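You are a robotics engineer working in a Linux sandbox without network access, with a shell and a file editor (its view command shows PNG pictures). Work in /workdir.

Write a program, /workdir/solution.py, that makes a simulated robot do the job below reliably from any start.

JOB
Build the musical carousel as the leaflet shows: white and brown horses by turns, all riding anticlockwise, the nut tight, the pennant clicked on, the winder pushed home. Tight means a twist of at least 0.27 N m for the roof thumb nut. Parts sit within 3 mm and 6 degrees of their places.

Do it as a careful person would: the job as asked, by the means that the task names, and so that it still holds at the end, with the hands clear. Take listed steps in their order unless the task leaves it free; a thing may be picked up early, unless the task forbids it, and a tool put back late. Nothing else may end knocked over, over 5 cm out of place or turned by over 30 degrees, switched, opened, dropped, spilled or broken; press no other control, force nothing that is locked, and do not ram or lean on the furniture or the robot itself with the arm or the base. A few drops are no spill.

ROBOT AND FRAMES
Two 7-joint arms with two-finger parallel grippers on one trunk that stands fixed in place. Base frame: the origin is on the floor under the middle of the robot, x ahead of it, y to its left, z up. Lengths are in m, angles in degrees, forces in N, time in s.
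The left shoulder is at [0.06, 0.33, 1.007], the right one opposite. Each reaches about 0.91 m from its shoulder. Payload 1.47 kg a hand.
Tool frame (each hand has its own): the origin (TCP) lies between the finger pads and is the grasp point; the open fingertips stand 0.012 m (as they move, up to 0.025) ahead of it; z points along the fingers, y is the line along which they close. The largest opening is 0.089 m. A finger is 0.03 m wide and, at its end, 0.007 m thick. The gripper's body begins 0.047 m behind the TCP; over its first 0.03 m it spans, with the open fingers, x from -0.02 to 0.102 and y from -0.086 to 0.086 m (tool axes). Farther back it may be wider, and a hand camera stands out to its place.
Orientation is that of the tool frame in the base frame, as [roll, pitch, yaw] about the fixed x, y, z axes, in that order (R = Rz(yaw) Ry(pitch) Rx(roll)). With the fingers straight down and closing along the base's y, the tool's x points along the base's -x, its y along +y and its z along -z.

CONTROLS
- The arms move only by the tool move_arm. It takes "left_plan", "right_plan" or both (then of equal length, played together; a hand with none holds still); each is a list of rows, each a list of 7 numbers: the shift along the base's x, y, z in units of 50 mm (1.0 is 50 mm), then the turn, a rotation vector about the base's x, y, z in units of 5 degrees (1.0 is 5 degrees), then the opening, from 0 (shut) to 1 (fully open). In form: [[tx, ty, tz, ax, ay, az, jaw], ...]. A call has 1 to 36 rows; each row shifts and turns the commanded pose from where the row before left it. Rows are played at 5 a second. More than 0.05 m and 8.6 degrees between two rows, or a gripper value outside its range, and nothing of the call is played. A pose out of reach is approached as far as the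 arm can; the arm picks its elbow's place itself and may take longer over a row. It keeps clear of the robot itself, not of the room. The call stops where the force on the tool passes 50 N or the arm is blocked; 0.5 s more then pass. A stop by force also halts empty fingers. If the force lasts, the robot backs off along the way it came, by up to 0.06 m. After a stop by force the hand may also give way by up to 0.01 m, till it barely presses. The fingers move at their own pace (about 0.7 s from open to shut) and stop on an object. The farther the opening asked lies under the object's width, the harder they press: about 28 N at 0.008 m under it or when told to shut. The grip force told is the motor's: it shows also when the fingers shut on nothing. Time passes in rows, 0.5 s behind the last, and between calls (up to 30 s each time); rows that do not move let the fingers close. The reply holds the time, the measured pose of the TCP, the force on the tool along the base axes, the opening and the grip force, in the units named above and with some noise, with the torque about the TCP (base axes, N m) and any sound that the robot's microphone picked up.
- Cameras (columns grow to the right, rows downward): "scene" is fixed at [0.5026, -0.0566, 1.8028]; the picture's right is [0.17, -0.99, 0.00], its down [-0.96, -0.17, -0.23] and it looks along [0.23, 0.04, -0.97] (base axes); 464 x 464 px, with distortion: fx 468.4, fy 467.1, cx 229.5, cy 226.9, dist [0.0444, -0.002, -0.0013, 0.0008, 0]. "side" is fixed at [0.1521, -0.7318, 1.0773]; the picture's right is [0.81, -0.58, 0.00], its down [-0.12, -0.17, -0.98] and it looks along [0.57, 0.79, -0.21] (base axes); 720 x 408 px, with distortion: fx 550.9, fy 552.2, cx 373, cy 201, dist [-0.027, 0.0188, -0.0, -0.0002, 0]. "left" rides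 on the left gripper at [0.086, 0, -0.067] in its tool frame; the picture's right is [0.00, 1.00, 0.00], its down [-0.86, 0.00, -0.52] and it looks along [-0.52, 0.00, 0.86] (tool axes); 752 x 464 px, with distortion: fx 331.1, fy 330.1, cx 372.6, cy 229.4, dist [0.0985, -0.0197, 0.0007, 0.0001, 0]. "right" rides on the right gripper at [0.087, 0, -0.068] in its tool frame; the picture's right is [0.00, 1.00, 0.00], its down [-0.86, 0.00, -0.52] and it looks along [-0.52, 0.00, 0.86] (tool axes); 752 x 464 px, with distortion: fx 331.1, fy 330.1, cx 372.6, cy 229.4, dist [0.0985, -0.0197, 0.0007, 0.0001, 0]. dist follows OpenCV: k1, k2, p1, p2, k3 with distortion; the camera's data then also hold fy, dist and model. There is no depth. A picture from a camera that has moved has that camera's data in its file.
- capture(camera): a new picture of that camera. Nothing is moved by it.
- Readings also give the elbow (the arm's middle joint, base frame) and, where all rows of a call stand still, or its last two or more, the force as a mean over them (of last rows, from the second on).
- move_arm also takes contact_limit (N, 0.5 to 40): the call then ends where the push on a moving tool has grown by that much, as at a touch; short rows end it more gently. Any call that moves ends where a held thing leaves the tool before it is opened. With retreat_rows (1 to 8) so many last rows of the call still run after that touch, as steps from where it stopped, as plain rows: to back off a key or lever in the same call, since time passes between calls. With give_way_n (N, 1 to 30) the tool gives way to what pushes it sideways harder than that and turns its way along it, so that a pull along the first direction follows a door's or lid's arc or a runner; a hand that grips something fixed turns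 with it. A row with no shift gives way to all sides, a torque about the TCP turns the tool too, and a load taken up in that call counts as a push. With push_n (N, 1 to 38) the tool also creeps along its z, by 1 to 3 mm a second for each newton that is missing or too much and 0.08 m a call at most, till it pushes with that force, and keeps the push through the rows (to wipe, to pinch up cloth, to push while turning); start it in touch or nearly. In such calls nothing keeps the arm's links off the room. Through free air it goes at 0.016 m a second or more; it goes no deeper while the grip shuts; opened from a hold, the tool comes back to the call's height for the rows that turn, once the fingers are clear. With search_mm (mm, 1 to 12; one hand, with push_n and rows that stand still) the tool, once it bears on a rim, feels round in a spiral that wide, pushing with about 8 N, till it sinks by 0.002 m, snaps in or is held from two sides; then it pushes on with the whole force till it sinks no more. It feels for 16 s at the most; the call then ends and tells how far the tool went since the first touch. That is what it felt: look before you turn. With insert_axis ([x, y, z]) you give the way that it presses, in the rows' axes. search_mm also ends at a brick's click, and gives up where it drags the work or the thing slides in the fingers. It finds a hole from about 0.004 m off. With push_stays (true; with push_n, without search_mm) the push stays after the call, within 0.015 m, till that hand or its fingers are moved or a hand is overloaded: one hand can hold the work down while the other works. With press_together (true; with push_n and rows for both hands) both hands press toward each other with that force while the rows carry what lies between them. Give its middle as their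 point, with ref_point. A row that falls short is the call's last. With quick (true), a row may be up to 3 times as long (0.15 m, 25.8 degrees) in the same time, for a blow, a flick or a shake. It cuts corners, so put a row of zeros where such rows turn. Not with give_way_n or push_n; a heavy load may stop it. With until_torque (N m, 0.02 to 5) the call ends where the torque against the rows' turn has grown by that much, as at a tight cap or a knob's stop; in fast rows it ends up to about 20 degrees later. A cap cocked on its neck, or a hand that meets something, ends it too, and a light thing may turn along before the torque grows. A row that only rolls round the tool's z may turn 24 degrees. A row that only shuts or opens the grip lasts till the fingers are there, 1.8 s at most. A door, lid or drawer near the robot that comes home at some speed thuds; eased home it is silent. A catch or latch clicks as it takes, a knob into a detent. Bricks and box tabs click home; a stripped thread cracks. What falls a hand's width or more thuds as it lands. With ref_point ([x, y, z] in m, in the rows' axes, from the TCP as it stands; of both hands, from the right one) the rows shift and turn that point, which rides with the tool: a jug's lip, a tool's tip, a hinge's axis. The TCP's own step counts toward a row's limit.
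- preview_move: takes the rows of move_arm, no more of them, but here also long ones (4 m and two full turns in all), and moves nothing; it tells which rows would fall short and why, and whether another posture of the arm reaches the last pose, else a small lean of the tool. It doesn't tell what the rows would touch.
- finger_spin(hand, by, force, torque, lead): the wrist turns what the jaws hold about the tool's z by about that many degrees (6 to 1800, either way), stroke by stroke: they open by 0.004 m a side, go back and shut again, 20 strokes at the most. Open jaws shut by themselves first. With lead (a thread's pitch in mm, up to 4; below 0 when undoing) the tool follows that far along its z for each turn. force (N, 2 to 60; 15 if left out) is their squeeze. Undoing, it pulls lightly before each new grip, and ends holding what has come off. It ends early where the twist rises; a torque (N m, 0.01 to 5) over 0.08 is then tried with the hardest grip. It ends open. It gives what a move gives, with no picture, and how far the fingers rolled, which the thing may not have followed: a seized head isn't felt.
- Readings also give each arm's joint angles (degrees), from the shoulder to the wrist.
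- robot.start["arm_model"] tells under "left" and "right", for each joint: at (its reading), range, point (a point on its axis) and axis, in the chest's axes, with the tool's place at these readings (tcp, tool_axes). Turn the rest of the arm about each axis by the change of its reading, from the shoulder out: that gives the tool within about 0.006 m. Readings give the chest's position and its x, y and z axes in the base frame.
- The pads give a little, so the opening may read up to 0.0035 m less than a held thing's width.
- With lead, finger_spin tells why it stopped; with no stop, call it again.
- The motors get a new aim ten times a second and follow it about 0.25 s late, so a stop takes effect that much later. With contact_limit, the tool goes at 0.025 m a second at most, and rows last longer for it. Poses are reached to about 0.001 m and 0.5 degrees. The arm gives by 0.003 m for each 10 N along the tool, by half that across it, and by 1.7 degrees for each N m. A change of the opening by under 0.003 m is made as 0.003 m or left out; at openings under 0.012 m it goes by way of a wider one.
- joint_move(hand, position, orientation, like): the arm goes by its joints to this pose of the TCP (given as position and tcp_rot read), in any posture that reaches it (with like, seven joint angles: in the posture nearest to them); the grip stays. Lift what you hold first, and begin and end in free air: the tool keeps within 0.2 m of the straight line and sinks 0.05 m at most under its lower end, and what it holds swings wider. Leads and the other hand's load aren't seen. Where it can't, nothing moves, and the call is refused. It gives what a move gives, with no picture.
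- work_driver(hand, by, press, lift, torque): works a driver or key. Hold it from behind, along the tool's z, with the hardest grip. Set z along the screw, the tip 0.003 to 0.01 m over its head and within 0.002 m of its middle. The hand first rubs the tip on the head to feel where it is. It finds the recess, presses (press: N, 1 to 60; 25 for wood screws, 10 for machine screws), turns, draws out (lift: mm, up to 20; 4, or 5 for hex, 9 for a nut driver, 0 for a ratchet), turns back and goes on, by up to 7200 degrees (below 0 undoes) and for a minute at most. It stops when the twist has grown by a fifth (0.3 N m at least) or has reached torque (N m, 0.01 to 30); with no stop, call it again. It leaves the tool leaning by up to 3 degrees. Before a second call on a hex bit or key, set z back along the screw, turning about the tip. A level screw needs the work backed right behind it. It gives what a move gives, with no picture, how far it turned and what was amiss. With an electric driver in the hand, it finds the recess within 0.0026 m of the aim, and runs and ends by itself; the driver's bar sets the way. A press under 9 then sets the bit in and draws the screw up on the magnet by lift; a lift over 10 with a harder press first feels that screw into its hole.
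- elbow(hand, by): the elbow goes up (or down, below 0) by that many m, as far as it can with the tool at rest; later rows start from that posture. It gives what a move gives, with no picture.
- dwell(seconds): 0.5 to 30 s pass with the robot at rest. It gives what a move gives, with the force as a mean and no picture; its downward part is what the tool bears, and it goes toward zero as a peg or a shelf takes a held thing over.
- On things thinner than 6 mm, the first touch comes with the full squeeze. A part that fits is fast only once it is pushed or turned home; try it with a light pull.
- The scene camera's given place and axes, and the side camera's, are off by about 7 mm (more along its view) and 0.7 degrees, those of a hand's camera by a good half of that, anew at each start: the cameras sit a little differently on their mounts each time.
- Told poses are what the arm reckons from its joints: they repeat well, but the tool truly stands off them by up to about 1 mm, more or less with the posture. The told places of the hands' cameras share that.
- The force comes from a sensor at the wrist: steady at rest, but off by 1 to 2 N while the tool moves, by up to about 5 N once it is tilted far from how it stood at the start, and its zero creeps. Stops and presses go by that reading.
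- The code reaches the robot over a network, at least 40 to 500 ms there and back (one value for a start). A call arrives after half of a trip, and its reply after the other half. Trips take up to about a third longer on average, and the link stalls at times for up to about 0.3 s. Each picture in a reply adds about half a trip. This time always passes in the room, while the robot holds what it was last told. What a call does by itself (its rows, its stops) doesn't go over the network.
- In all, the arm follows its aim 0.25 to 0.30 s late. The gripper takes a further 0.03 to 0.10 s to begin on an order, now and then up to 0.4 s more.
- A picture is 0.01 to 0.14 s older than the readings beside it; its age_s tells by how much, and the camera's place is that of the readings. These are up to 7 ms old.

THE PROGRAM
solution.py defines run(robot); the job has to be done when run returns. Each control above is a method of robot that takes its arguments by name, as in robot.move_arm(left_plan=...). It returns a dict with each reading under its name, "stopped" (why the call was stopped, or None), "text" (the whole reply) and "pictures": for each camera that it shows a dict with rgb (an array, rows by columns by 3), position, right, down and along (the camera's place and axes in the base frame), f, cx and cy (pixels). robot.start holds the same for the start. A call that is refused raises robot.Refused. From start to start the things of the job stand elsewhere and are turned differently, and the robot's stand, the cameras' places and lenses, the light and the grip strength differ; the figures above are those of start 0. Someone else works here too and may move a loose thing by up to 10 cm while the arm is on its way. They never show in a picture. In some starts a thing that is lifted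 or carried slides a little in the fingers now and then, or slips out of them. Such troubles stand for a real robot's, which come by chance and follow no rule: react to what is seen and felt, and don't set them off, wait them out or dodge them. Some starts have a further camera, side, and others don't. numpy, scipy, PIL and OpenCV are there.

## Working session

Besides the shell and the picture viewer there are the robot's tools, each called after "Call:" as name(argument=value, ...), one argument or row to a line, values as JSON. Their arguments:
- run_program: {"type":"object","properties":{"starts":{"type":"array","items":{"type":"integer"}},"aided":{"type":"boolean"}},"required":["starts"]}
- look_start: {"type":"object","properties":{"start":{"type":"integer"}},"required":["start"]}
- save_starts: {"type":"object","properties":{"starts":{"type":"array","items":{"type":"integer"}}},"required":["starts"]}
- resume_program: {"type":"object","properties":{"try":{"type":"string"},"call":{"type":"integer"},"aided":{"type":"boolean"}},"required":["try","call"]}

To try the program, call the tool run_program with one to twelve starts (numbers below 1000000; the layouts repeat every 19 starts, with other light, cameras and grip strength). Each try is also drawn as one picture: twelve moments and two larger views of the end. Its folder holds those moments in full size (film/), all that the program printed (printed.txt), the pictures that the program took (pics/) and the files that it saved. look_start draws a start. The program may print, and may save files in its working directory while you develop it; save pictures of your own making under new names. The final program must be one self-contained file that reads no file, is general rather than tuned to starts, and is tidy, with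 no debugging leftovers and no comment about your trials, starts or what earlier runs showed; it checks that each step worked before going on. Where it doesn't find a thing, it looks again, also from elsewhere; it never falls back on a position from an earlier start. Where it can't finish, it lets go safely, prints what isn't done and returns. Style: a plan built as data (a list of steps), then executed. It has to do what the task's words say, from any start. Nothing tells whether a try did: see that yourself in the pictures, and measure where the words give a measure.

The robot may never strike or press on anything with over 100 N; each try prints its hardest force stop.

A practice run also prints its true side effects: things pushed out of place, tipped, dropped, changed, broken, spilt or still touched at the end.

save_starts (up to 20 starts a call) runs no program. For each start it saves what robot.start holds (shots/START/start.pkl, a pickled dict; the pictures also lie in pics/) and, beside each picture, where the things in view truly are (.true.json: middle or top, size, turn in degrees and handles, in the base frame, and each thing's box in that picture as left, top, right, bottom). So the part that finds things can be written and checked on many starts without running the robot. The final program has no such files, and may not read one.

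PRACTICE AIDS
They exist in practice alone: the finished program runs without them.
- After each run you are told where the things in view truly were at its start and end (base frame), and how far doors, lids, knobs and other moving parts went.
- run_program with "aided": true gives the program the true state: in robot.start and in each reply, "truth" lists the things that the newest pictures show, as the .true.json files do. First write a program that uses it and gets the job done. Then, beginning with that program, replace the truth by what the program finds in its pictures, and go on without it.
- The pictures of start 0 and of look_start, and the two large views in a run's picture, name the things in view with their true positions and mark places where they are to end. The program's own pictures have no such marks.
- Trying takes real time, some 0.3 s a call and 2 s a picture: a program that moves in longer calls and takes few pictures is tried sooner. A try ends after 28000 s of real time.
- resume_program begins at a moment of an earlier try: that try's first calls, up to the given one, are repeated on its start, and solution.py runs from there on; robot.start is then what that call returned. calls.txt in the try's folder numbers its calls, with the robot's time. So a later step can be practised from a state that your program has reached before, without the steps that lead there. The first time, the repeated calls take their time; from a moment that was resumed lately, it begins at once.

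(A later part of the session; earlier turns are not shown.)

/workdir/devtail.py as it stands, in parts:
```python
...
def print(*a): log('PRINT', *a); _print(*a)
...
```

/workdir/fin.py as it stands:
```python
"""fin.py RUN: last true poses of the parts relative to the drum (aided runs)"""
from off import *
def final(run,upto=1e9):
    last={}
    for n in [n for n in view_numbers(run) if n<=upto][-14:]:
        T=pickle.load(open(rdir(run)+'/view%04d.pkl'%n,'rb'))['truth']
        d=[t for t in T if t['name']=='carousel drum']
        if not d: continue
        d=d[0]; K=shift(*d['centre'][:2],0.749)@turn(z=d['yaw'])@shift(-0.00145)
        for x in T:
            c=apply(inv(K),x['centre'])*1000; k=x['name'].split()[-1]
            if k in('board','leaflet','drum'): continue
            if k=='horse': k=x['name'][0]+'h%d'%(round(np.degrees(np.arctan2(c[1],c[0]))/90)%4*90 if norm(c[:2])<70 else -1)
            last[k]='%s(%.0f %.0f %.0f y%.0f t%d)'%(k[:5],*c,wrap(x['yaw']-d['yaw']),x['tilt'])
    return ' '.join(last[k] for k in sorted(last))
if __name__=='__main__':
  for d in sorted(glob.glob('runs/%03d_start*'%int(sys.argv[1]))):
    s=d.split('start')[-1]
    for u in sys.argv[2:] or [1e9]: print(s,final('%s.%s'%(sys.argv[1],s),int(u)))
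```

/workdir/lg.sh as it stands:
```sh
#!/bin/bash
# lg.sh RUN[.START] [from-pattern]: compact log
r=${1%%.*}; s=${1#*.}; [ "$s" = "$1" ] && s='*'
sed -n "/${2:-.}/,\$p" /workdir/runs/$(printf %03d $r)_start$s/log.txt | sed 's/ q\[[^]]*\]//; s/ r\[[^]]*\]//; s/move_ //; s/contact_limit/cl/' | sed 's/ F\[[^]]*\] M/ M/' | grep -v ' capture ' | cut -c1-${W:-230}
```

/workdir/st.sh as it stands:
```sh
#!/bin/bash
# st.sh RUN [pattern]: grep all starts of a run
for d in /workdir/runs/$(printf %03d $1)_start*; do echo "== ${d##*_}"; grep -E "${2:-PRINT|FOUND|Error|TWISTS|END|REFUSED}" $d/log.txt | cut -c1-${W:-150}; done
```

```bash
cd /workdir; cat runs/038_start74/printed.txt | tail -30 | cut -c1-250; ls runs/038_start74 | grep -v pkl; W=170 ./lg.sh 38.74 "horse slipped" | head -8; grep -n "^354\|^ *354\|^355\|^ *355" runs/038_start74/calls.txt | cut -c1-400; cat off.py | head -60
```

```text
Once more, since the cover isn't where it was.
Once more, since the cover slipped out of the fingers.
Once more, since the cover slipped out of the fingers.
Once more, since the second white horse slipped out of the fingers.
Once more, since the second white horse is not to be found.
Once more, since the second white horse is not to be found.
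Once more, since the second white horse is not to be found.
Once more, since the second white horse is not to be found.
Once more, since the second white horse is not to be found.
Stopped, since the second white horse isn't where it was.
Not done: mount the second white horse, straighten the first brown horse, straighten the second brown horse, straighten the first white horse, straighten the second white horse, set in the column, set in the roof, screw on the nut, tighten the nut, s
calls.txt
film
film.png
log.txt
pics
printed.txt
solution.py
PRINT Once more, since the second white horse slipped out of the fingers.
 #355 l n2 t866 p[500.1 480. 1031. ] M[0.12 -0.13 0.13] T[0.02 0.01 0.02] w88.8 g0
  | heard: thud
 #356 r n2 t867 p[608.3 -105.5 891.7] M[-0.61 -0.15 -0.65] T[0.03 -0.13 0.02] w7.9 g0
 #357 r n12 {'cl': 8} t870 p[594.5 -95.9 949.3] F[-0.5 0.3 -0.7] T[-0.06 -0.1 0. ] w7.9 g0
 #358 r n16 t875 p[499.1 -480.3 1030.7] M[-0.73 0.02 -0.28] T[-0.02 -0.07 0.01] w7.9 g0
 #359 l n36 t883 p[642.5 -71.7 941.2] M[0.19 -0.05 -0.16] T[-0.05 0.04 0.01] w88.8 g0
 #360 r n14 t887 p[699.9 -201.5 938.9] M[-1.04 1.01 1.14] T[-0.21 -0.18 -0.18] w88.3 g0
354:354 864.6 s move_arm
355:355 865.6 s move_arm
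import os
os.environ['OMP_NUM_THREADS']='1';os.environ['OPENBLAS_NUM_THREADS']='1'
import glob,pickle,json,time,sys
for _f in sorted(glob.glob('/workdir/src/[a-y]_*.py')): exec(compile(open(_f).read(),_f,'exec'))
np.set_printoptions(precision=2,suppress=True,linewidth=200)
def toolpose(d,h):
    T=shift(*d[h+'_position']); T[:3,:3]=Rotation.from_euler('xyz',d[h+'_tcp_rot'],degrees=True).as_matrix(); return T
def fmt(T): return '[%.2f %.2f %.2f | %.2f %.2f yaw %.2f]'%(*(T[:3,3]*1000),*rotvec(T@turn(z=-yaw_of(T)))[:2],yaw_of(T))
def draw(view,outlines,sc=2,crop=None,rot=True):
    im=cv2.resize(view.image.astype(np.uint8)[:,:,::-1],None,fx=sc,fy=sc,interpolation=cv2.INTER_CUBIC)
    for o in outlines:
        if o.view is not view: continue
        px=view.project(apply(o.body.pose,o.points))
        ok=(np.abs(o.misses())<1)&(o.weights>0.2) if o.found is not None else np.ones(len(px),bool)
        for p,k in zip((px+.5)*sc-.5,ok): cv2.circle(im,(int(round(p[0])),int(round(p[1]))),1 if sc>1 else 0,(0,255,0) if k else (0,0,255),-1)
    if crop is not None:
        x0,y0,x1,y1=[int(c*sc) for c in crop]; im=cv2.copyMakeBorder(im,1000,1000,1000,1000,0)[y0+1000:y1+1000,x0+1000:x1+1000]
    return im[::-1,::-1] if rot else im
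def montage(name,ims,cols):
    H=max(i.shape[0] for i in ims);W=max(i.shape[1] for i in ims)
    ims=[cv2.copyMakeBorder(np.ascontiguousarray(i),0,H-i.shape[0],0,W-i.shape[1],0) for i in ims]
    while len(ims)%cols: ims.append(ims[0]*0)
    cv2.imwrite('/workdir/v/'+name+'.png',np.vstack([np.hstack(ims[i:i+cols]) for i in range(0,len(ims),cols)]))
def ortho(v,o,ex,ey,xr,yr,res,grid=5,gam=0.8):
    xs=np.arange(xr[0],xr[1],res);ys=np.arange(yr[1],yr[0],-res)
    X=np.array(o)+xs[None,:,None]*np.array(ex)*MM+ys[:,None,None]*np.array(ey)*MM
    im=cv2.remap(v.image[:,:,::-1],v.project(X).astype(np.float32),None,cv2.INTER_CUBIC)
    im=(255*(np.clip(im,0,255)/255)**gam).astype(np.uint8); ov=im.copy()
    for g in np.arange(np.ceil(xr[0]/grid),xr[1]/grid)*grid:
        u=int(round((g-xr[0])/res)); cv2.line(ov,(u,0),(u,len(ys)),(255,255,0),1); cv2.putText(im,'%d'%g,(u-8,10),0,0.35,(0,255,0),1)
    for g in np.arange(np.ceil(yr[0]/grid),yr[1]/grid)*grid:
        w=int(round((yr[1]-g)/res)); cv2.line(ov,(0,w),(len(xs),w),(255,255,0),1); cv2.putText(im,'%d'%g,(0,w+3),0,0.35,(0,255,0),1)
    return cv2.addWeighted(im,0.8,ov,0.2,0)
def sideview(v,T,xr,yr,res,grid=5):
    d=T[:3,3]-v.eye; ex=unit(np.cross(d,T[:3,2])); return ortho(v,T[:3,3],ex,T[:3,2],xr,yr,res,grid)
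def topview(v,T,z,xr,yr,res,grid=5): return ortho(v,apply(T,[0,0,z*MM]),T[:3,0],T[:3,1],xr,yr,res,grid)
class FakeRobot:
    def __init__(s,start): s.start=start
def _restore(b, st):
    b.board.pose = b.leaflet.pose = st['board']; vars(b.overhead).update(st['overhead']); vars(b).update(st['bench'])
    for n, p in st['parts'].items():
        p = dict(p)
        if 'pose' in p: p['local'] = p.pop('pose')
        vars(b.parts[n]).update(p); b.parts[n].parent = {**b.parts, 'left': b.hands[0], 'right': b.hands[1], None: None}[p.get('parent')]
    b.stands = [Body(n, HOLDER if k else REST, p) for n, k, p in st['stands']]
    for h, d in zip(b.hands, st['hands']):
        vars(h.camera).update(d['camera']); vars(h).update(d['plain']); h.held = d['held'] and b.parts[d['held']]
def bench_of(st):
    b=Bench(FakeRobot({**st['readings'],**st['model']})); _restore(b,st); return b
def rdir(run):
    r=str(run).split('.'); return glob.glob('/workdir/runs/%03d_'%int(r[0])+('start'+r[1] if len(r)>1 else '*'))[0]
def load_state(run,call=None):
    f=sorted(glob.glob(rdir(run)+'/state*.pkl'))[-1] if call is None else rdir(run)+'/state%04d.pkl'%call
    return bench_of(pickle.load(open(f,'rb')))
def load_view(run,n,b=None):
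    d=pickle.load(open(rdir(run)+'/view%04d.pkl'%n,'rb')); own=bench_of(d['state']); b=b or own
    pic=dict(d['pic'],rgb=cv2.imdecode(d['png'],1))
    if d['side']=='scene': v=View(pic,b.overhead)
    else:
        i=d['side']=='right'; h=own.hands[i]
```

View /workdir/runs/038_start74/film.png

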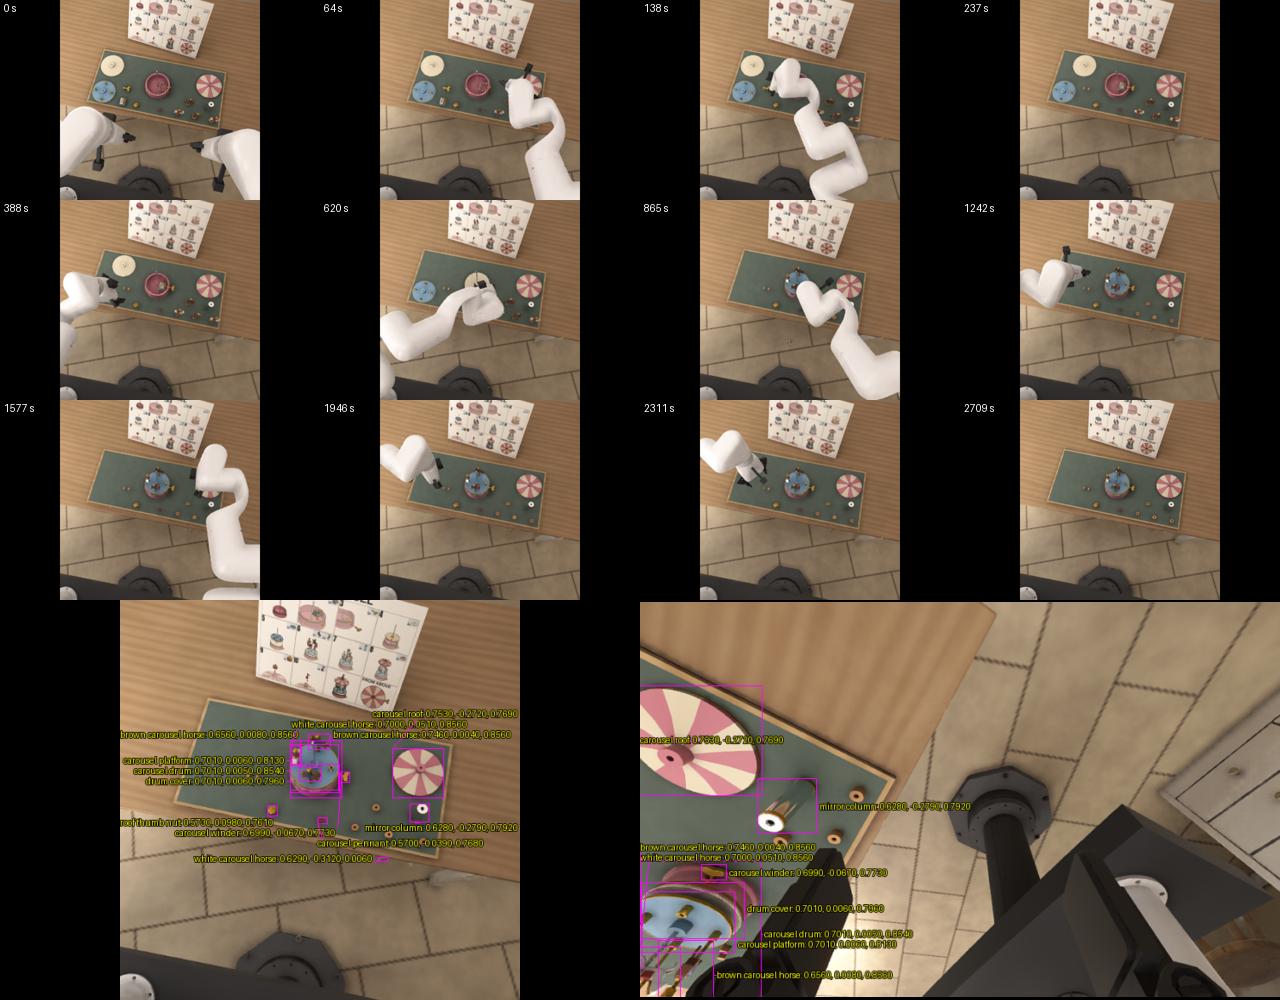

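```bash
cd /workdir; ls runs/038_start74/film runs/037_start63/film; python -c "
import cv2,glob
a=cv2.imread(glob.glob('runs/038_start74/film/06_*')[0]); print(a.shape)
cv2.imwrite('v/a.png',cv2.resize(a[150:420,120:400],None,fx=3,fy=3,interpolation=cv2.INTER_CUBIC))"
```

```text
runs/037_start63/film:
00_0s.png
01_64s.png
02_128s.png
03_218s.png
04_357s.png
05_492s.png
06_787s.png
07_1047s.png
08_1302s.png
09_1646s.png
10_1932s.png
11_2368s.png

runs/038_start74/film:
00_0s.png
01_64s.png
02_138s.png
03_237s.png
04_388s.png
05_620s.png
06_865s.png
07_1242s.png
08_1577s.png
09_1946s.png
10_2311s.png
11_2709s.png
(400, 640, 3)
```

View /workdir/v/a.png

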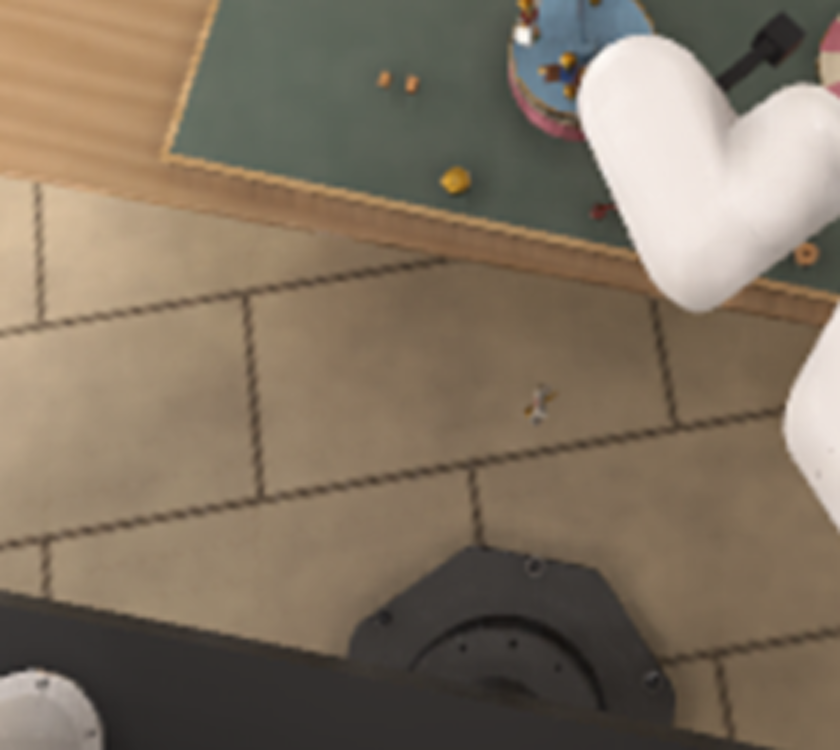

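```bash
cd /workdir; W=170 ./lg.sh 38.66 | grep -B12 -m1 "is caught on" | cut -c1-170; echo ======; W=170 ./lg.sh 38.69 | grep -B26 -m1 "cover sticks short" | grep -v REFIT; echo =====;  W=170 ./lg.sh 38.69 | grep -B6 -m1 "fell short"
```

```text
 #787 l n2 t1674 p[806. 296.8 776.9] F[-0.6 0.9 1.6] T[-0.09 -0.05 0. ] w18.6 g0
 #788 l n2 t1675 p[805.9 296.9 776.9] F[-0.1 0.5 2.6] T[-0.13 -0.04 0.01] w18.2 g0
 #789 l n2 t1676 p[805.9 296.9 776.9] F[-0.7 0.4 3.8] T[-0.12 -0.02 0.02] w18.2 g0
 #790 l n2 t1677 p[805.9 296.9 776.9] F[-1.2 0.4 4.9] T[-0.11 0.03 0.02] w18.2 g0
 #791 l n2 t1679 p[805.1 299.6 776.4] M[-1.51 2.76 4.6 ] T[-0.04 -0.05 -0.04] w4.9 g26
 #792 l n4 t1680 p[804.7 297.4 798.3] F[-0.5 0.7 -0.7] T[-0.09 -0.09 0. ] w4.9 g26
CHECKPOINT 792 trouble cpu 459
 #793 l n2 t1681 p[804.7 297.5 800.5] F[-0.6 0.8 -0.9] T[-0.11 -0.08 -0.01] w4.9 g26
 #794 l n2 {'cl': 4} t1682 p[804.4 297.4 809.6] F[-0.6 0.7 -1.1] T[-0.09 -0.09 -0.01] w4.9 g26
 #795 l n3 t1683 p[807.1 297.7 797.4] M[-0.46 0.86 -0.93] T[-0.11 -0.1 -0.01] w4.9 g26
 #796 l n5 {'cl': 4} t1685 p[805.4 296.9 776.3] F[-0.6 1. -0.2] T[-0.1 -0.08 -0.01] w4.9 g26 STOP stopped in row 5 (left hand): touch
CHECKPOINT 796 trouble cpu 459
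PRINT Once more, since the second white horse is caught on something.
======
 #204 l n17 t538 p[711. 26.2 1001.7] M[-0.84 -0.01 -0.47] T[0.01 -0.1 0.06] w23.7 g28
 #205 r n36 t547 p[579.3 -26.9 1084.4] F[0.7 0.4 0.8] T[-0.06 0.14 -0.04] w88.8 g0
 #206 r n3 t548 p[581.8 -14.2 1085.6] M[0.76 0.62 0.67] T[-0.08 0.12 -0.04] w88.8 g0
CHECKPOINT 206 lined cover cpu 96
SIGHT [0.08 -0.04 -0.00 | -0.26 0.02 yaw 0.00] base [-0.12 -0.09 -0.01 | 0.00 0.00 yaw -0.13] [0.89, 0.88, 0.89, 0.82]
TRUE cover [0.711, 0.02, 0.974] off [0.02 -0.48 -0.72] yaw -101.0 believed -89.8 tilt 0 [0.966, 0.982]
 #209 l n2 t551 p[711.1 26.8 997.4] F[-0.8 0.3 -0.3] T[-0.03 -0.1 0.05] w23.7 g28
 #210 l n6 {'cl': 1.5} t553 p[711.4 25.9 990.1] F[-0.7 0. -0.3] T[0.02 -0.09 0.05] w23.7 g28
PECK [0.73 0.32 165.99 | -0.16 -0.17 yaw 0.07]
 #211 l n15 {'cl': 2.5} t557 p[711.4 26.2 930.3] M[-1.04 -0.12 -0.26] T[0.06 -0.11 0.07] w23.7 g28
 #212 l n15 {'cl': 2.5} t561 p[711.1 26.9 870.3] M[-0.93 -0.1 -0.18] T[0.03 -0.09 0.05] w23.7 g28
 #213 l n10 {'cl': 2.5} t564 p[711.2 26.7 832.1] M[-0.93 -0.46 -0.15] T[0.09 -0.08 0.04] w23.3 g28
 #214 l n8 {'cl': 2.5} t565 p[711.3 26.4 830.1] F[-1. -0.2 0.7] T[0.07 -0.11 0.06] w23.3 g28 STOP stopped in row 4 (left hand): touch
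AT [0.25 0.29 5.99 | -0.16 -0.17 yaw 0.07]
 #215 l n7 {'cl': 2.5} t567 p[711.3 26.4 830.1] F[-0.9 -0.3 0.9] T[0.07 -0.12 0.06] w23.3 g28 STOP stopped in row 3 (left hand): touch
AT [0.25 0.29 5.99 | -0.16 -0.17 yaw 0.07]
 #216 l n7 {'cl': 2.5} t568 p[711.3 26.4 830.1] F[-0.8 -0.2 0.9] T[0.06 -0.1 0.04] w23.3 g28 STOP stopped in row 3 (left hand): touch
AT [0.25 0.29 5.99 | -0.16 -0.17 yaw 0.07]
 #217 l n7 {'cl': 2.5} t570 p[711.2 26.5 830.1] F[-1. -0.4 1. ] T[0.07 -0.12 0.05] w23.3 g28 STOP stopped in row 3 (left hand): touch
AT [0.15 0.19 5.99 | -0.16 -0.17 yaw 0.07]
 #218 l n7 {'cl': 2.5} t571 p[711.2 26.5 830.1] F[-1.1 -0.2 0.9] T[0.06 -0.13 0.07] w23.3 g28 STOP stopped in row 3 (left hand): touch
AT [0.15 0.19 5.99 | -0.16 -0.17 yaw 0.07]
 #219 l n7 {'cl': 2.5} t572 p[711.2 26.5 830.1] F[-1. -0.6 0.9] T[0.11 -0.13 0.08] w23.3 g28 STOP stopped in row 3 (left hand): touch
AT [0.15 0.19 5.99 | -0.16 -0.17 yaw 0.07]
CHECKPOINT 219 trouble cpu 97
PRINT Once more, since the cover sticks short of its seat.
=====
CHECKPOINT 282 trouble cpu 119
 #283 l n2 t759 p[646. 88.6 990.1] F[-0.7 0. -0.6] T[0.01 -0.11 -0.08] w24.1 g28
 #284 l n3 {'cl': 4} t761 p[645.8 90. 993.6] F[-1.1 0.6 -0.6] T[-0.06 -0.15 -0.14] w24.1 g28
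  | left hand out of reach, approached as far as the arm can: row 2 (row 2: joint 1 at its end (1 is at the shoulder); short by 0.004 m and 0.0 degrees)
 #285 l n12 t764 p[621.9 296.2 806.3] M[-0.8 0.27 -0.81] T[0. -0.11 -0.08] w23.7 g28
 #286 l n5 {'cl': 4} t766 p[621.1 296.1 785.9] F[-1.2 0.1 2.8] T[0.03 -0.2 -0.02] w23.7 g28
PRINT Once more, since the left hand fell short of its aim.
```

```bash
cd /workdir; W=170 ./lg.sh 38.73 | grep -B12 -m1 "get hold of the winder" | cut -c1-170; echo ====; W=170 ./lg.sh 38.73 | grep -B5 -m1 "roof sits"; python fin.py 38; W=120 ./st.sh 38 "FORCED" | tr '\n' ' '; cat t17.py; cat t14.py | head -50
```

```text
LEFT pennant [-1.23 -0.11 0.17 | -0.04 0.85 yaw -0.85] dru 75/105 cov 84/25 pla 81/110 roo 69/481 col 86/21 fwhor 83/30 swhor 89/11 sbhor 71/38 nut 80/68 pen 87/113
TRUE pennant [0.719, 0.014, 0.985] off [0.37 0.23 1.17] yaw -93.0 believed -94.4 tilt 0 [0.966, 1.004]
TRUE drum [0.719, 0.019, 0.854] off [-0.09 0.99 -0.51] yaw -94.0 believed -93.6 tilt 0 [0.749, 0.96]
CHECKPOINT 656 done cpu 167
STEP push home the winder right heading 180 tilt 35 [23.42 -0.00 17.90 | -0.00 -145.00 yaw 180.00]
 #657 r n12 t1379 p[710.2 -114.7 840.3] M[1.73 0.84 -1.8 ] T[0.02 0.17 0.14] w50.0 g0
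TAKE winder [0.18 -0.69 0.03 | 0.56 -0.96 yaw -0.12] err [-0.20 -0.06 0.94 | -0.02 -0.02 yaw -0.03] dru 80/183 cov 88/28 pla 72/177 col 89/93 fwhor 57/56 swhor 66/293 fbh
TRUE winder [0.714, -0.055, 0.772] off [0.25 1.14 -0.94] yaw -93.0 believed -93.7 tilt 12 [0.766, 0.779]
 #659 r n3 t1382 p[711.5 -100.1 820.1] F[1.9 0.8 -1.6] T[0. 0.19 0.15] w44.1 g0
 #660 r n7 {'cl': 4} t1384 p[711.4 -80.7 791.5] F[1.7 0.6 -1.3] T[0. 0.16 0.13] w44.1 g0
 #661 r n2 t1386 p[717.5 -85. 798.7] M[3.3 -1.93 3.86] T[0.04 0.11 0.09] w0.0 g22
CHECKPOINT 661 trouble cpu 168
PRINT Once more, since the fingers didn't get hold of the winder.
====
REFIT [0.65 0.61 0.61 0.61 0.61 0.61 0.61 0.61 0.61 0.61 0.61 0.61 0.61 0.61 0.61 0.61 0.52 0.58 0.61 0.61 0.61 0.61 0.61 0.52]
LEFT roof [-0.07 0.06 -0.45 | -0.06 0.46 yaw -5.11] dru 82/116 cov 89/15 pla 79/127 roo 64/674 col 67/31 fwhor 70/56 swhor 65/66 sbhor 68/65
TRUE roof [0.713, 0.019, 0.928] off [-0.54 0.23 0.35] yaw -97.0 believed -97.1 tilt 0 [0.908, 0.948]
TRUE drum [0.713, 0.018, 0.854] off [-0.41 0.69 -0.65] yaw -91.0 believed -92.0 tilt 0 [0.749, 0.96]
CHECKPOINT 355 trouble cpu 141
PRINT Once more, since the roof sits 0.5 mm and 5.1 degrees off.
64 bh270(1 -45 107 y-1 t3) bh90(-2 45 107 y179 t3) colum(-1 -0 116 y0 t0) cover(0 -0 47 y0 t0) movem(29 0 25 y0 t0) nut(-1 -0 212 y11 t0) penna(6 0 236 y-1 t0) platf(-1 -0 64 y0 t0) roof(-1 -0 179 y0 t0) wh0(45 2 107 y89 t3) wh180(-44 -2 107 y-88 t3) winde(73 0 24 y0 t2)
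65 bh270(1 -44 107 y-2 t3) bh90(-1 45 107 y176 t3) colum(0 0 116 y-1 t0) cover(0 0 47 y0 t0) movem(30 0 25 y-1 t0) nut(0 0 212 y8 t0) penna(7 -1 236 y-4 t0) platf(0 0 64 y-1 t0) roof(0 0 179 y-1 t0) wh0(45 1 107 y89 t3) wh180(-43 -1 107 y-90 t3) winde(73 -1 24 y0 t2)
66 bh270(-0 -45 107 y0 t0) bh90(-2 44 107 y-180 t3) colum(290 -58 43 y1 t0) cover(-1 -0 47 y1 t0) movem(29 0 25 y0 t0) nut(-83 -132 12 y1 t0) penna(53 -128 19 y1 t0) platf(-1 -0 64 y0 t0) roof(277 67 20 y1 t0) wh-1(-320 113 6 y28 t90) wh180(-44 -2 107 y-89 t3) winde(74 -0 23 y0 t12)
67 bh270(3 -47 107 y0 t3) bh90(-1 42 107 y179 t3) colum(0 0 116 y0 t0) cover(0 -1 47 y0 t0) movem(30 0 25 y0 t0) nut(0 0 212 y4 t0) penna(7 0 236 y2 t0) platf(0 -1 64 y1 t0) roof(0 0 179 y0 t0) wh0(45 3 107 y89 t3) wh180(-44 -3 107 y-90 t3) winde(73 0 24 y0 t3)
68 bh-1(181 -53 48 y1 t6) colum(282 -54 43 y1 t0) cover(-285 71 7 y1 t0) movem(30 4 32 y2 t18) nut(-91 -126 12 y1 t0) penna(46 -123 19 y1 t0) platf(-285 -89 9 y1 t0) roof(270 71 20 y1 t0) wh-1(317 -116 48 y1 t6) winde(-168 -47 15 y1 t0)
69 bh270(2 -46 107 y0 t3) bh90(-2 46 107 y178 t3) colum(0 -1 116 y1 t0) cover(0 0 47 y-15 t0) movem(30 0 25 y0 t0) nut(-1 0 212 y11 t0) penna(6 -1 236 y-1 t0) platf(0 -1 64 y0 t0) roof(0 0 179 y0 t0) wh0(45 2 107 y89 t3) wh180(-44 -2 107 y-89 t3) winde(73 0 24 y0 t2)
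70 bh270(4 -45 107 y2 t3) bh90(-3 46 107 y-179 t3) colum(0 -0 116 y0 t0) cover(1 -1 47 y0 t0) movem(30 1 25 y0 t0) nut(0 -0 212 y9 t0) penna(6 -1 236 y1 t0) platf(1 -1 64 y2 t0) roof(0 -0 179 y1 t0) wh0(45 2 107 y89 t3) wh180(-43 -3 107 y-85 t3) winde(74 -0 24 y0 t2)
71 bh270(2 -46 107 y1 t3) bh90(-3 46 107 y178 t3) colum(0 -0 116 y0 t0) cover(0 -0 47 y0 t0) movem(29 0 25 y-1 t0) nut(0 -0 212 y7 t0) penna(6 0 236 y0 t0) platf(0 -0 64 y1 t0) roof(0 -0 179 y0 t0) wh0(45 2 107 y89 t3) wh180(-44 -2 107 y-90 t3) winde(74 -0 24 y0 t2)
72 bh270(2 -46 107 y-2 t3) bh90(-2 45 107 y177 t3) colum(0 -0 116 y0 t0) cover(0 -0 47 y0 t0) movem(30 1 25 y-1 t0) nut(0 -0 212 y8 t0) penna(7 0 236 y0 t0) platf(0 -0 64 y0 t0) roof(0 -0 179 y0 t0) wh0(46 1 107 y89 t3) wh180(-45 -0 107 y-91 t0) winde(74 1 24 y0 t2)
73 bh270(3 -47 107 y1 t3) bh90(-3 44 107 y-179 t3) colum(0 -0 116 y1 t0) cover(0 -0 47 y1 t0) movem(30 -0 25 y0 t0) nut(-1 -0 212 y18 t0) penna(7 -0 236 y1 t0) platf(-0 -1 64 y2 t0) roof(-1 -0 179 y0 t0) wh0(43 2 107 y89 t3) wh180(-45 -2 107 y-89 t0) winde(73 -1 24 y0 t2)
74 bh270(-1 -45 107 y-2 t0) bh90(2 45 107 y179 t0) colum(287 -68 43 y-1 t0) cover(0 -0 47 y1 t0) movem(30 -0 25 y-1 t0) nut(-89 -130 12 y-1 t0) penna(48 -130 19 y-1 t0) platf(0 -0 64 y-1 t0) roof(278 57 20 y-1 t0) wh-1(320 -66 -743 y-86 t90) wh180(-45 -2 107 y-89 t3) winde(73 -1 24 y0 t3)
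75 bh270(3 -46 107 y-2 t3) bh90(-1 47 107 y179 t3) colum(0 1 116 y0 t0) cover(0 1 47 y-2 t0) movem(30 1 25 y-1 t0) nut(0 -0 212 y14 t0) penna(7 0 236 y-1 t0) platf(0 -0 64 y0 t0) roof(0 1 179 y0 t0) wh0(45 2 107 y89 t3) wh180(-43 -2 107 y-88 t3) winde(74 1 24 y0 t2)
== start64 FORCED FORCED == start65 FORCED FORCED == start66 == start67 == start68 == start69 == start70 == start71 == start72 FORCED FORCED == start73 == start74 == start75 from t14 import *
def chain(b,st,verbose=True):
    p=b.parts[st.part]; out=[]
    for _ in range(4):
        try:
            h,g,seat=choose_grip(b,st,b.hands); out.append('OK %s'%h.side[0]); return out
        except NoGrip: pass
        for i,d in enumerate(detours(b,st)):
            try:
                h,g,seat=choose_grip(b,d,b.hands)
            except NoGrip: out.append('no%d(%d,%d)'%(i,len(d.grips),len(d.seat))); continue
            take=p.pose@g.tool; goal=b.board.pose@seat
            put(h,h.rest,0.05); r1=h.route(take@BACK_OFF,b.obstacles(h))
            put(h,shift(z=0.025)@take,g.width); h.held=p; p.parent=h; p.local=inv(g.tool)
            r2=h.route(h.bringing(b.board.pose@d.before(seat)),b.obstacles(h)); h.held=None; p.parent=None; put(h,h.rest,WIDEST)
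            out.append('d%d %s w%.0f c%.1f t%.0f>%.0f lean%.0f at(%.0f %.0f) r%s/%s'%(i,h.side[0],g.width/MM,g.cost,180-tilt_of(take),180-tilt_of(goal@g.tool),tilt_of(goal),*goal[:2,3]/MM,r1 and len(r1),r2 and len(r2)))
            p.pose=goal; p.fallen=tilt_of(goal)>45
            if 5<tilt_of(goal)<45: p.pose=shift(*goal[:2,3],b.board.pose[2,3])@turn(z=yaw_of(goal))
            break
        else: break
    return out+['FAIL']
if __name__=='__main__':
  for s in sys.argv[1:]:
    run='34.'+s; L=pickle.load(open('v/dr%s.pkl'%run,'rb')); call=int(sorted(glob.glob(rdir(run)+'/state*.pkl'))[0][-8:-4])
    gone=[n for n,p in load_state(run).parts.items() if p.pose is None]
    for n in gone:
        i=[k for k,st in enumerate(PLAN) if st.part==n][0]; D=load_state(run,call).parts['drum'].pose
        b=built(*D[:2,3],yaw_of(D),0,run,call)
        for p in b.parts.values(): p.home=shift(*p.pose[:2,3],b.board.pose[2,3])@turn(z=yaw_of(p.pose))
        for st in PLAN[:i]:
            p=b.parts[st.part]; p.parent,p.local=b.parts[st.base],st.seat
            if st.wheel>0: p.parent.local=p.parent.local@turn(z=st.wheel); p.parent.wheeled=90
        p=b.parts[n]; p.pose,p.fallen=L[n]
        if p.pose is None: print(s,n,'not found'); continue
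        t=time.time(); print(s,n,'(%.0f %.0f %.0f t%.0f)'%(*p.pose[:3,3]/MM,tilt_of(p.pose)),*chain(b,PLAN[i]),'%.0fs'%(time.time()-t),sep=' | ',flush=True)
from off import *
def why(b,step,gs=None,hands=None,held=False):
    part,base=b.named(step.part),b.named(step.base)
    for hand in hands or b.hands:
        pts=b.obstacles(hand,without=[part]+[b.other(hand)]*(not held)); out=[]
        for g in gs or step.grips:
            if not fits(g,part): continue
            seat=step.seats(part,base)[0][1]; take,leave=part.pose@g.tool,base.pose@seat@g.tool; s=''
            st=[(take,g.wide),(take@BACK_OFF,g.wide),(leave,g.loose),(base.pose@step.before(seat)@g.tool,g.width),(leave@BACK_OFF,g.loose)]
            if step.wheel: st.append((base.pose@turn(z=step.wheel)@seat@g.tool,g.loose))
            for pose,op in st:
                j=hand.chain.posture(pose); s+=' J' if j is None else ' H' if underside(pose,op)<0.7494 else ' %d/%d'%(100*strain(j),1000*hand.clearance(pose,op,pts,j))
            if s.count('J')<3: out.append('%.0f,%.0f:%s'%(heading_of(g.tool),180-tilt_of(g.tool),s))
        print(hand.side,'; '.join(out))
def put(h,pose,width):
    h.told=pose; h.error=np.eye(4); h.width=h.opening=width; h.reply=dict(h.reply); h.reply[h.side+'_joint angles']=h.chain.posture(pose)
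def built(x,y,yaw,upto,run='32.3',call=25):
    b=load_state(run,call); d=b.parts['drum']; d.pose=shift(x,y,d.pose[2,3])@turn(z=yaw)
    for st in PLAN[:upto]:
        p=b.parts[st.part]; p.parent,p.local=b.parts[st.base],st.seat
        if st.wheel>0: p.parent.local=p.parent.local@turn(z=st.wheel); p.parent.wheeled=90
    for h in b.hands: put(h,h.rest,WIDEST)
    return b
if __name__=='__main__':
  for x,y,yaw in ((0.71,0,-90),(0.70,0.018,-92),(0.72,0.03,-88),(0.70,-0.02,-93),(0.715,-0.02,-90),(0.725,0,-95)):
    b=built(x,y,yaw,11); print('==',x,y,yaw)
    try:
        h,g,seat=choose_grip(b,HOLD_WINDER,b.hands); put(h,b.parts['winder'].pose@g.tool,g.width); h.held=b.parts['winder']; print('hold',h.side,180-tilt_of(g.tool))
    except Trouble as e: print(e); why(b,HOLD_WINDER); continue

    try:
        h,g,seat=choose_grip(b,PLAN[11],[b.other(h)]); print('->',h.side,heading_of(g.tool))
        h.opening=0.05; r=h.route(b.parts['nut'].pose@g.tool@BACK_OFF,b.obstacles(h)); print('route',r and len(r))
    except Trouble as e: print(e)
```

```bash
cd /workdir; cat ed.py; grep -n "SEEN\|FAINT" src/c_vision.py | head -5; sed -n '/^def agreement/,$p' src/c_vision.py
```

```text
def sub(f,a,b,n=1):
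    f=f if '.' in f else __import__('glob').glob('/workdir/src/%s_*.py'%f)[0]
    s=open(f).read(); assert a in s,(f,a); open(f,'w').write(s.replace(a,b) if n==0 else s.replace(a,b,n))
def cut(f,a,b,new):
    f=f if '.' in f else __import__('glob').glob('/workdir/src/%s_*.py'%f)[0]
    s=open(f).read(); i=s.index(a); j=s.index(b,i) if b else len(s); open(f,'w').write(s[:i]+new+s[j:])
14:SEEN, FAINT, GONE = 0.45, 0.37, 0.3
257:    part.local = best if score > SEEN else believed
270:        evidence[yaw] = (marks - SEEN).sum() - min(0.8 * abs(yaw), 11)
def agreement(views, body, others):
    """From 0 to 1: how surely the pictures show the body."""
    marks = edge_marks(views, body, others)
    return marks.sum() / (len(marks) + 3)


def has_gone(views, body, others):
    """Whether the pictures show the body's place well, but not the body."""
    marks = edge_marks(views, body, others)
    return (marks.sum() + 15) / (len(marks) + 15) < GONE


def refit(views, part, others):
    """Fits a part that may have shifted or swung by more than its edges' spacing; gives its agreement."""
    believed, tried = part.local, []
    nudges = [*np.random.default_rng(0).normal(0, 1.2, (14, 6)), *np.outer((-8, -6, -4, -2, 2, 4, 6, 8), np.eye(6)[5])]
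    for nudge, off, reaches in [(0, 1, (3, 2)), (0, 3, (10, 6, 3, 2)), *[(n, 4, (10, 6, 3, 2)) for n in nudges]]:
        part.local = believed
        free = part.free(off)
        free.move(nudge)
        fit(views, [part], [free], others, reaches)
        tried.append((agreement(views, part, others) + 0.04 * (not tried), part.local))
        if len(tried) >= 2 and max(score for score, _ in tried) > 0.68:
            break
    score, best = max(tried, key=lambda each: each[0])
    part.local = best if score > SEEN else believed
    log("REFIT", np.array([s for s, _ in tried]))
    if part.solids is PENNANT:
        swivel(views, part, others)
    return score


def swivel(views, part, things):
    """Turns a nearly round part to where most edges show, of itself and of what rides on it."""
    believed, evidence = part.local, {}
    for yaw in range(-180, 180, 2):
        part.local = believed @ turn(z=yaw)
        marks = np.concatenate([edge_marks(views, thing, things) for thing in things if thing.rides_on(part)])
        evidence[yaw] = (marks - SEEN).sum() - min(0.8 * abs(yaw), 11)
    part.local = believed @ turn(z=max(evidence, key=evidence.get))


def best_views(views, point, count=4):
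    """The views that show the point from nearest."""
    return sorted(views, key=lambda view: norm(view.eye - point) - view.shows(view.project(point), 20))[:count]


def marks_of(body, lie, telling=False):
    """Points of each colour that show when the body lies so; those of the commonest colour first.

    Telling marks are those that show which way the body is turned.
    """
    richness, surface = 10 if telling else 1, apply(lie, body.surface)
    lying, turned = ([Body(body.name, body.solids, turn(z=yaw) @ lie)] for yaw in (0, 0.4 * body.period))
    random, points, colours = np.random.default_rng(0), [], []
    for eye in np.array([(0, 0, 1), (1, 0, 1), (0, 1, 1), (-1, 0, 1), (0, -1, 1)]):
        rays = unit(random.uniform(surface.min(axis=0), surface.max(axis=0), (400 * richness, 3)) - eye)
        depth, colour, _ = cast(lying, eye, rays)
        plain = ~np.isin(colour, (ANY, MIRROR, HOLE))
        if telling:
            plain &= colour != cast(turned, eye, rays)[1]
        points.append(eye + rays[plain] * depth[plain, None])
        colours.append(colour[plain])
    points, colours = np.concatenate(points), np.concatenate(colours)
    counts = np.sqrt(richness * np.bincount(colours)).astype(int)
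    chosen = np.concatenate([random.permutation(np.flatnonzero(colours == colour))[:counts[colour]]
                             for colour in np.argsort(-counts)])
    return points[chosen], colours[chosen]


class Search:
    """Looks for a body's colours in those parts of the pictures that the known bodies leave open."""

    def __init__(self, views, known):
        self.maps = []
        for view in views:
            pixels = np.indices(view.image.shape[1::-1]).T[::4, ::4]
            free = cast(known + view.fingers, view.eye, view.rays(pixels))[2] < 0
            free = cv2.erode(free.reshape(pixels.shape[:2]).astype(np.float32), None)
            self.maps.append((view, view.shades(view.image), free))

    def support(self, points, colours):
        """From 0 to 1, for each row of points: how well the pictures show them in these colours."""
        total, seen = 0, 0.4 * len(colours)
        for view, shades, free in self.maps:
            pixels = view.project(points)
            shown = view.shows(pixels) * sample(free, pixels / 4)
            total += (likeness(sample(shades, pixels), colours) * shown).sum(axis=1)
            seen += shown.sum(axis=1)
        return total / seen

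    def scan(self, points, colours, places, yaws):
        """The best support and its yaw for each place."""
        scores = np.array([self.support(places[:, None] + apply(turn(z=yaw), points), colours) for yaw in yaws])
        return scores.max(axis=0), yaws[scores.argmax(axis=0)]

    def guesses(self, body, lie, grid, yaws, count=3):
        """The best supported poses of the body, lying so at one of a grid of places."""
        points, colours = marks_of(body, lie)
        main = points[colours == colours[0]]
        anchor = main[norm(main - main.mean(axis=0)).argmin()]
        size = np.ptp(points[:, :2], axis=0).min()
        grid = grid[::1 + int(size / 0.08), ::1 + int(size / 0.08)].reshape(-1, 3)
        rough = np.concatenate([self.support(some[:, None] + anchor * UP, colours[:1])
                                for some in np.array_split(grid, 4)])
        places = grid[np.argsort(-rough)[:min(int(300 + 6000 * size), 20 + (rough > 0.4 * rough.max()).sum())]]
        scores, turned = self.scan(points - anchor + anchor * UP, colours, places, yaws)
        for _ in range(count):
            best = scores.argmax()
            origin = places[best] - apply(turn(z=turned[best]), anchor - anchor * UP)
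            scores[norm(places - places[best]) < max(size, 30 * MM)] = 0
            around = grid[np.argsort(norm(grid - origin))[:80]]
            fine, yaw = self.scan(points, colours, around, yaws if count > 1 else turned[best] + np.arange(-5, 6, 5))
            yield fine.max(), shift(*around[fine.argmax()]) @ turn(z=yaw[fine.argmax()]) @ lie

    def spots(self, body, grid, count=2):
        """The places of a grid over which most of the body's colours are to be seen."""
        size, amount = np.ptp(body.surface, axis=0).max() / norm(grid[0, 1, :2] - grid[0, 0, :2]), 0
        for colour in np.unique(marks_of(body, np.eye(4))[1]):
            shown = np.max([[self.support(row[:, None] + height * UP, [colour]) for row in grid]
                            for height in (0.005, 0.012, 0.02, 0.03)], axis=0)
            amount += np.sqrt(gaussian_filter(shown ** 3, size / 6))
        for _ in range(count):
            best = np.unravel_index(amount.argmax(), amount.shape)
            amount[norm(grid - grid[best]) < 0.06] = 0
            yield grid[best]

    def likely_turns(self, body):
        """The body's pose, turned on the spot in the few ways that the pictures support best."""
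        if not body.period:
            return [body.pose]
        place = shift(*body.pose[:3, 3])
        points, colours = marks_of(body, inv(place) @ body.pose, telling=True)
        turns = np.array([place @ turn(z=yaw) for yaw in range(0, body.period, 2)])
        support = self.support(np.array([apply(turned, points) for turned in turns]), colours)
        peaks = (support == maximum_filter1d(support, 21, mode="wrap")) & (support > 0.88 * support.max())
        return turns[peaks][np.argsort(-support[peaks])[:3]] @ inv(place) @ body.pose


def felt_patches(view):
    """The poses of patches of one colour that have the felt's size."""
    cell = 4 * MM
    y, x = np.meshgrid(np.arange(-0.9, 0.9, cell), np.arange(0, 1.3, cell))
    pixels = view.project(np.stack([x, y, np.full_like(x, FELT_HEIGHT)], axis=-1))
    tints = view.shades(cv2.blur(sample(view.image, pixels), (2, 2)))[..., 1:]
    left = view.shows(pixels)
    for _ in range(8):
        values, counts = np.unique((tints[left] / 0.03).round(), axis=0, return_counts=True)
        alike = view.shows(pixels) & (norm(tints - 0.03 * values[counts.argmax()]) < 0.09)
        left &= ~alike
        solid = cv2.morphologyEx(alike.astype(np.uint8), cv2.MORPH_OPEN, np.ones((3, 3)))
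        labels = cv2.connectedComponents(solid)[1]
        if labels.any():
            patch = np.argwhere(labels == np.bincount(labels[labels > 0]).argmax())
            (row, column), sides, angle = cv2.minAreaRect(patch.astype(np.float32))
            if np.allclose(np.sort(sides) * cell, np.sort(FELT_SIZE), atol=0.035):
                yaw = wrap(angle + 90 * (sides[0] < sides[1]) + 90, 180) - 90
                yield shift(row * cell, column * cell - 0.9, FELT_HEIGHT) @ turn(z=yaw)


def learn_felt(views, things):
    """Takes the cameras' colour cast from the felt."""
    for camera in {view.camera for view in views}:
        shown = []
        for view in (view for view in views if view.camera is camera):
            rows, columns = np.indices(view.image.shape[:2])[:, ::6, ::6].reshape(2, -1)
            colours = cast(things + view.fingers, view.eye, view.rays(np.c_[columns, rows]))[1]
            shown.append(view.image[rows, columns][colours == FELT])
        if sum(map(len, shown)) > 50:
            camera.felt = np.log(np.median(np.concatenate(shown), axis=0) + 4)
```

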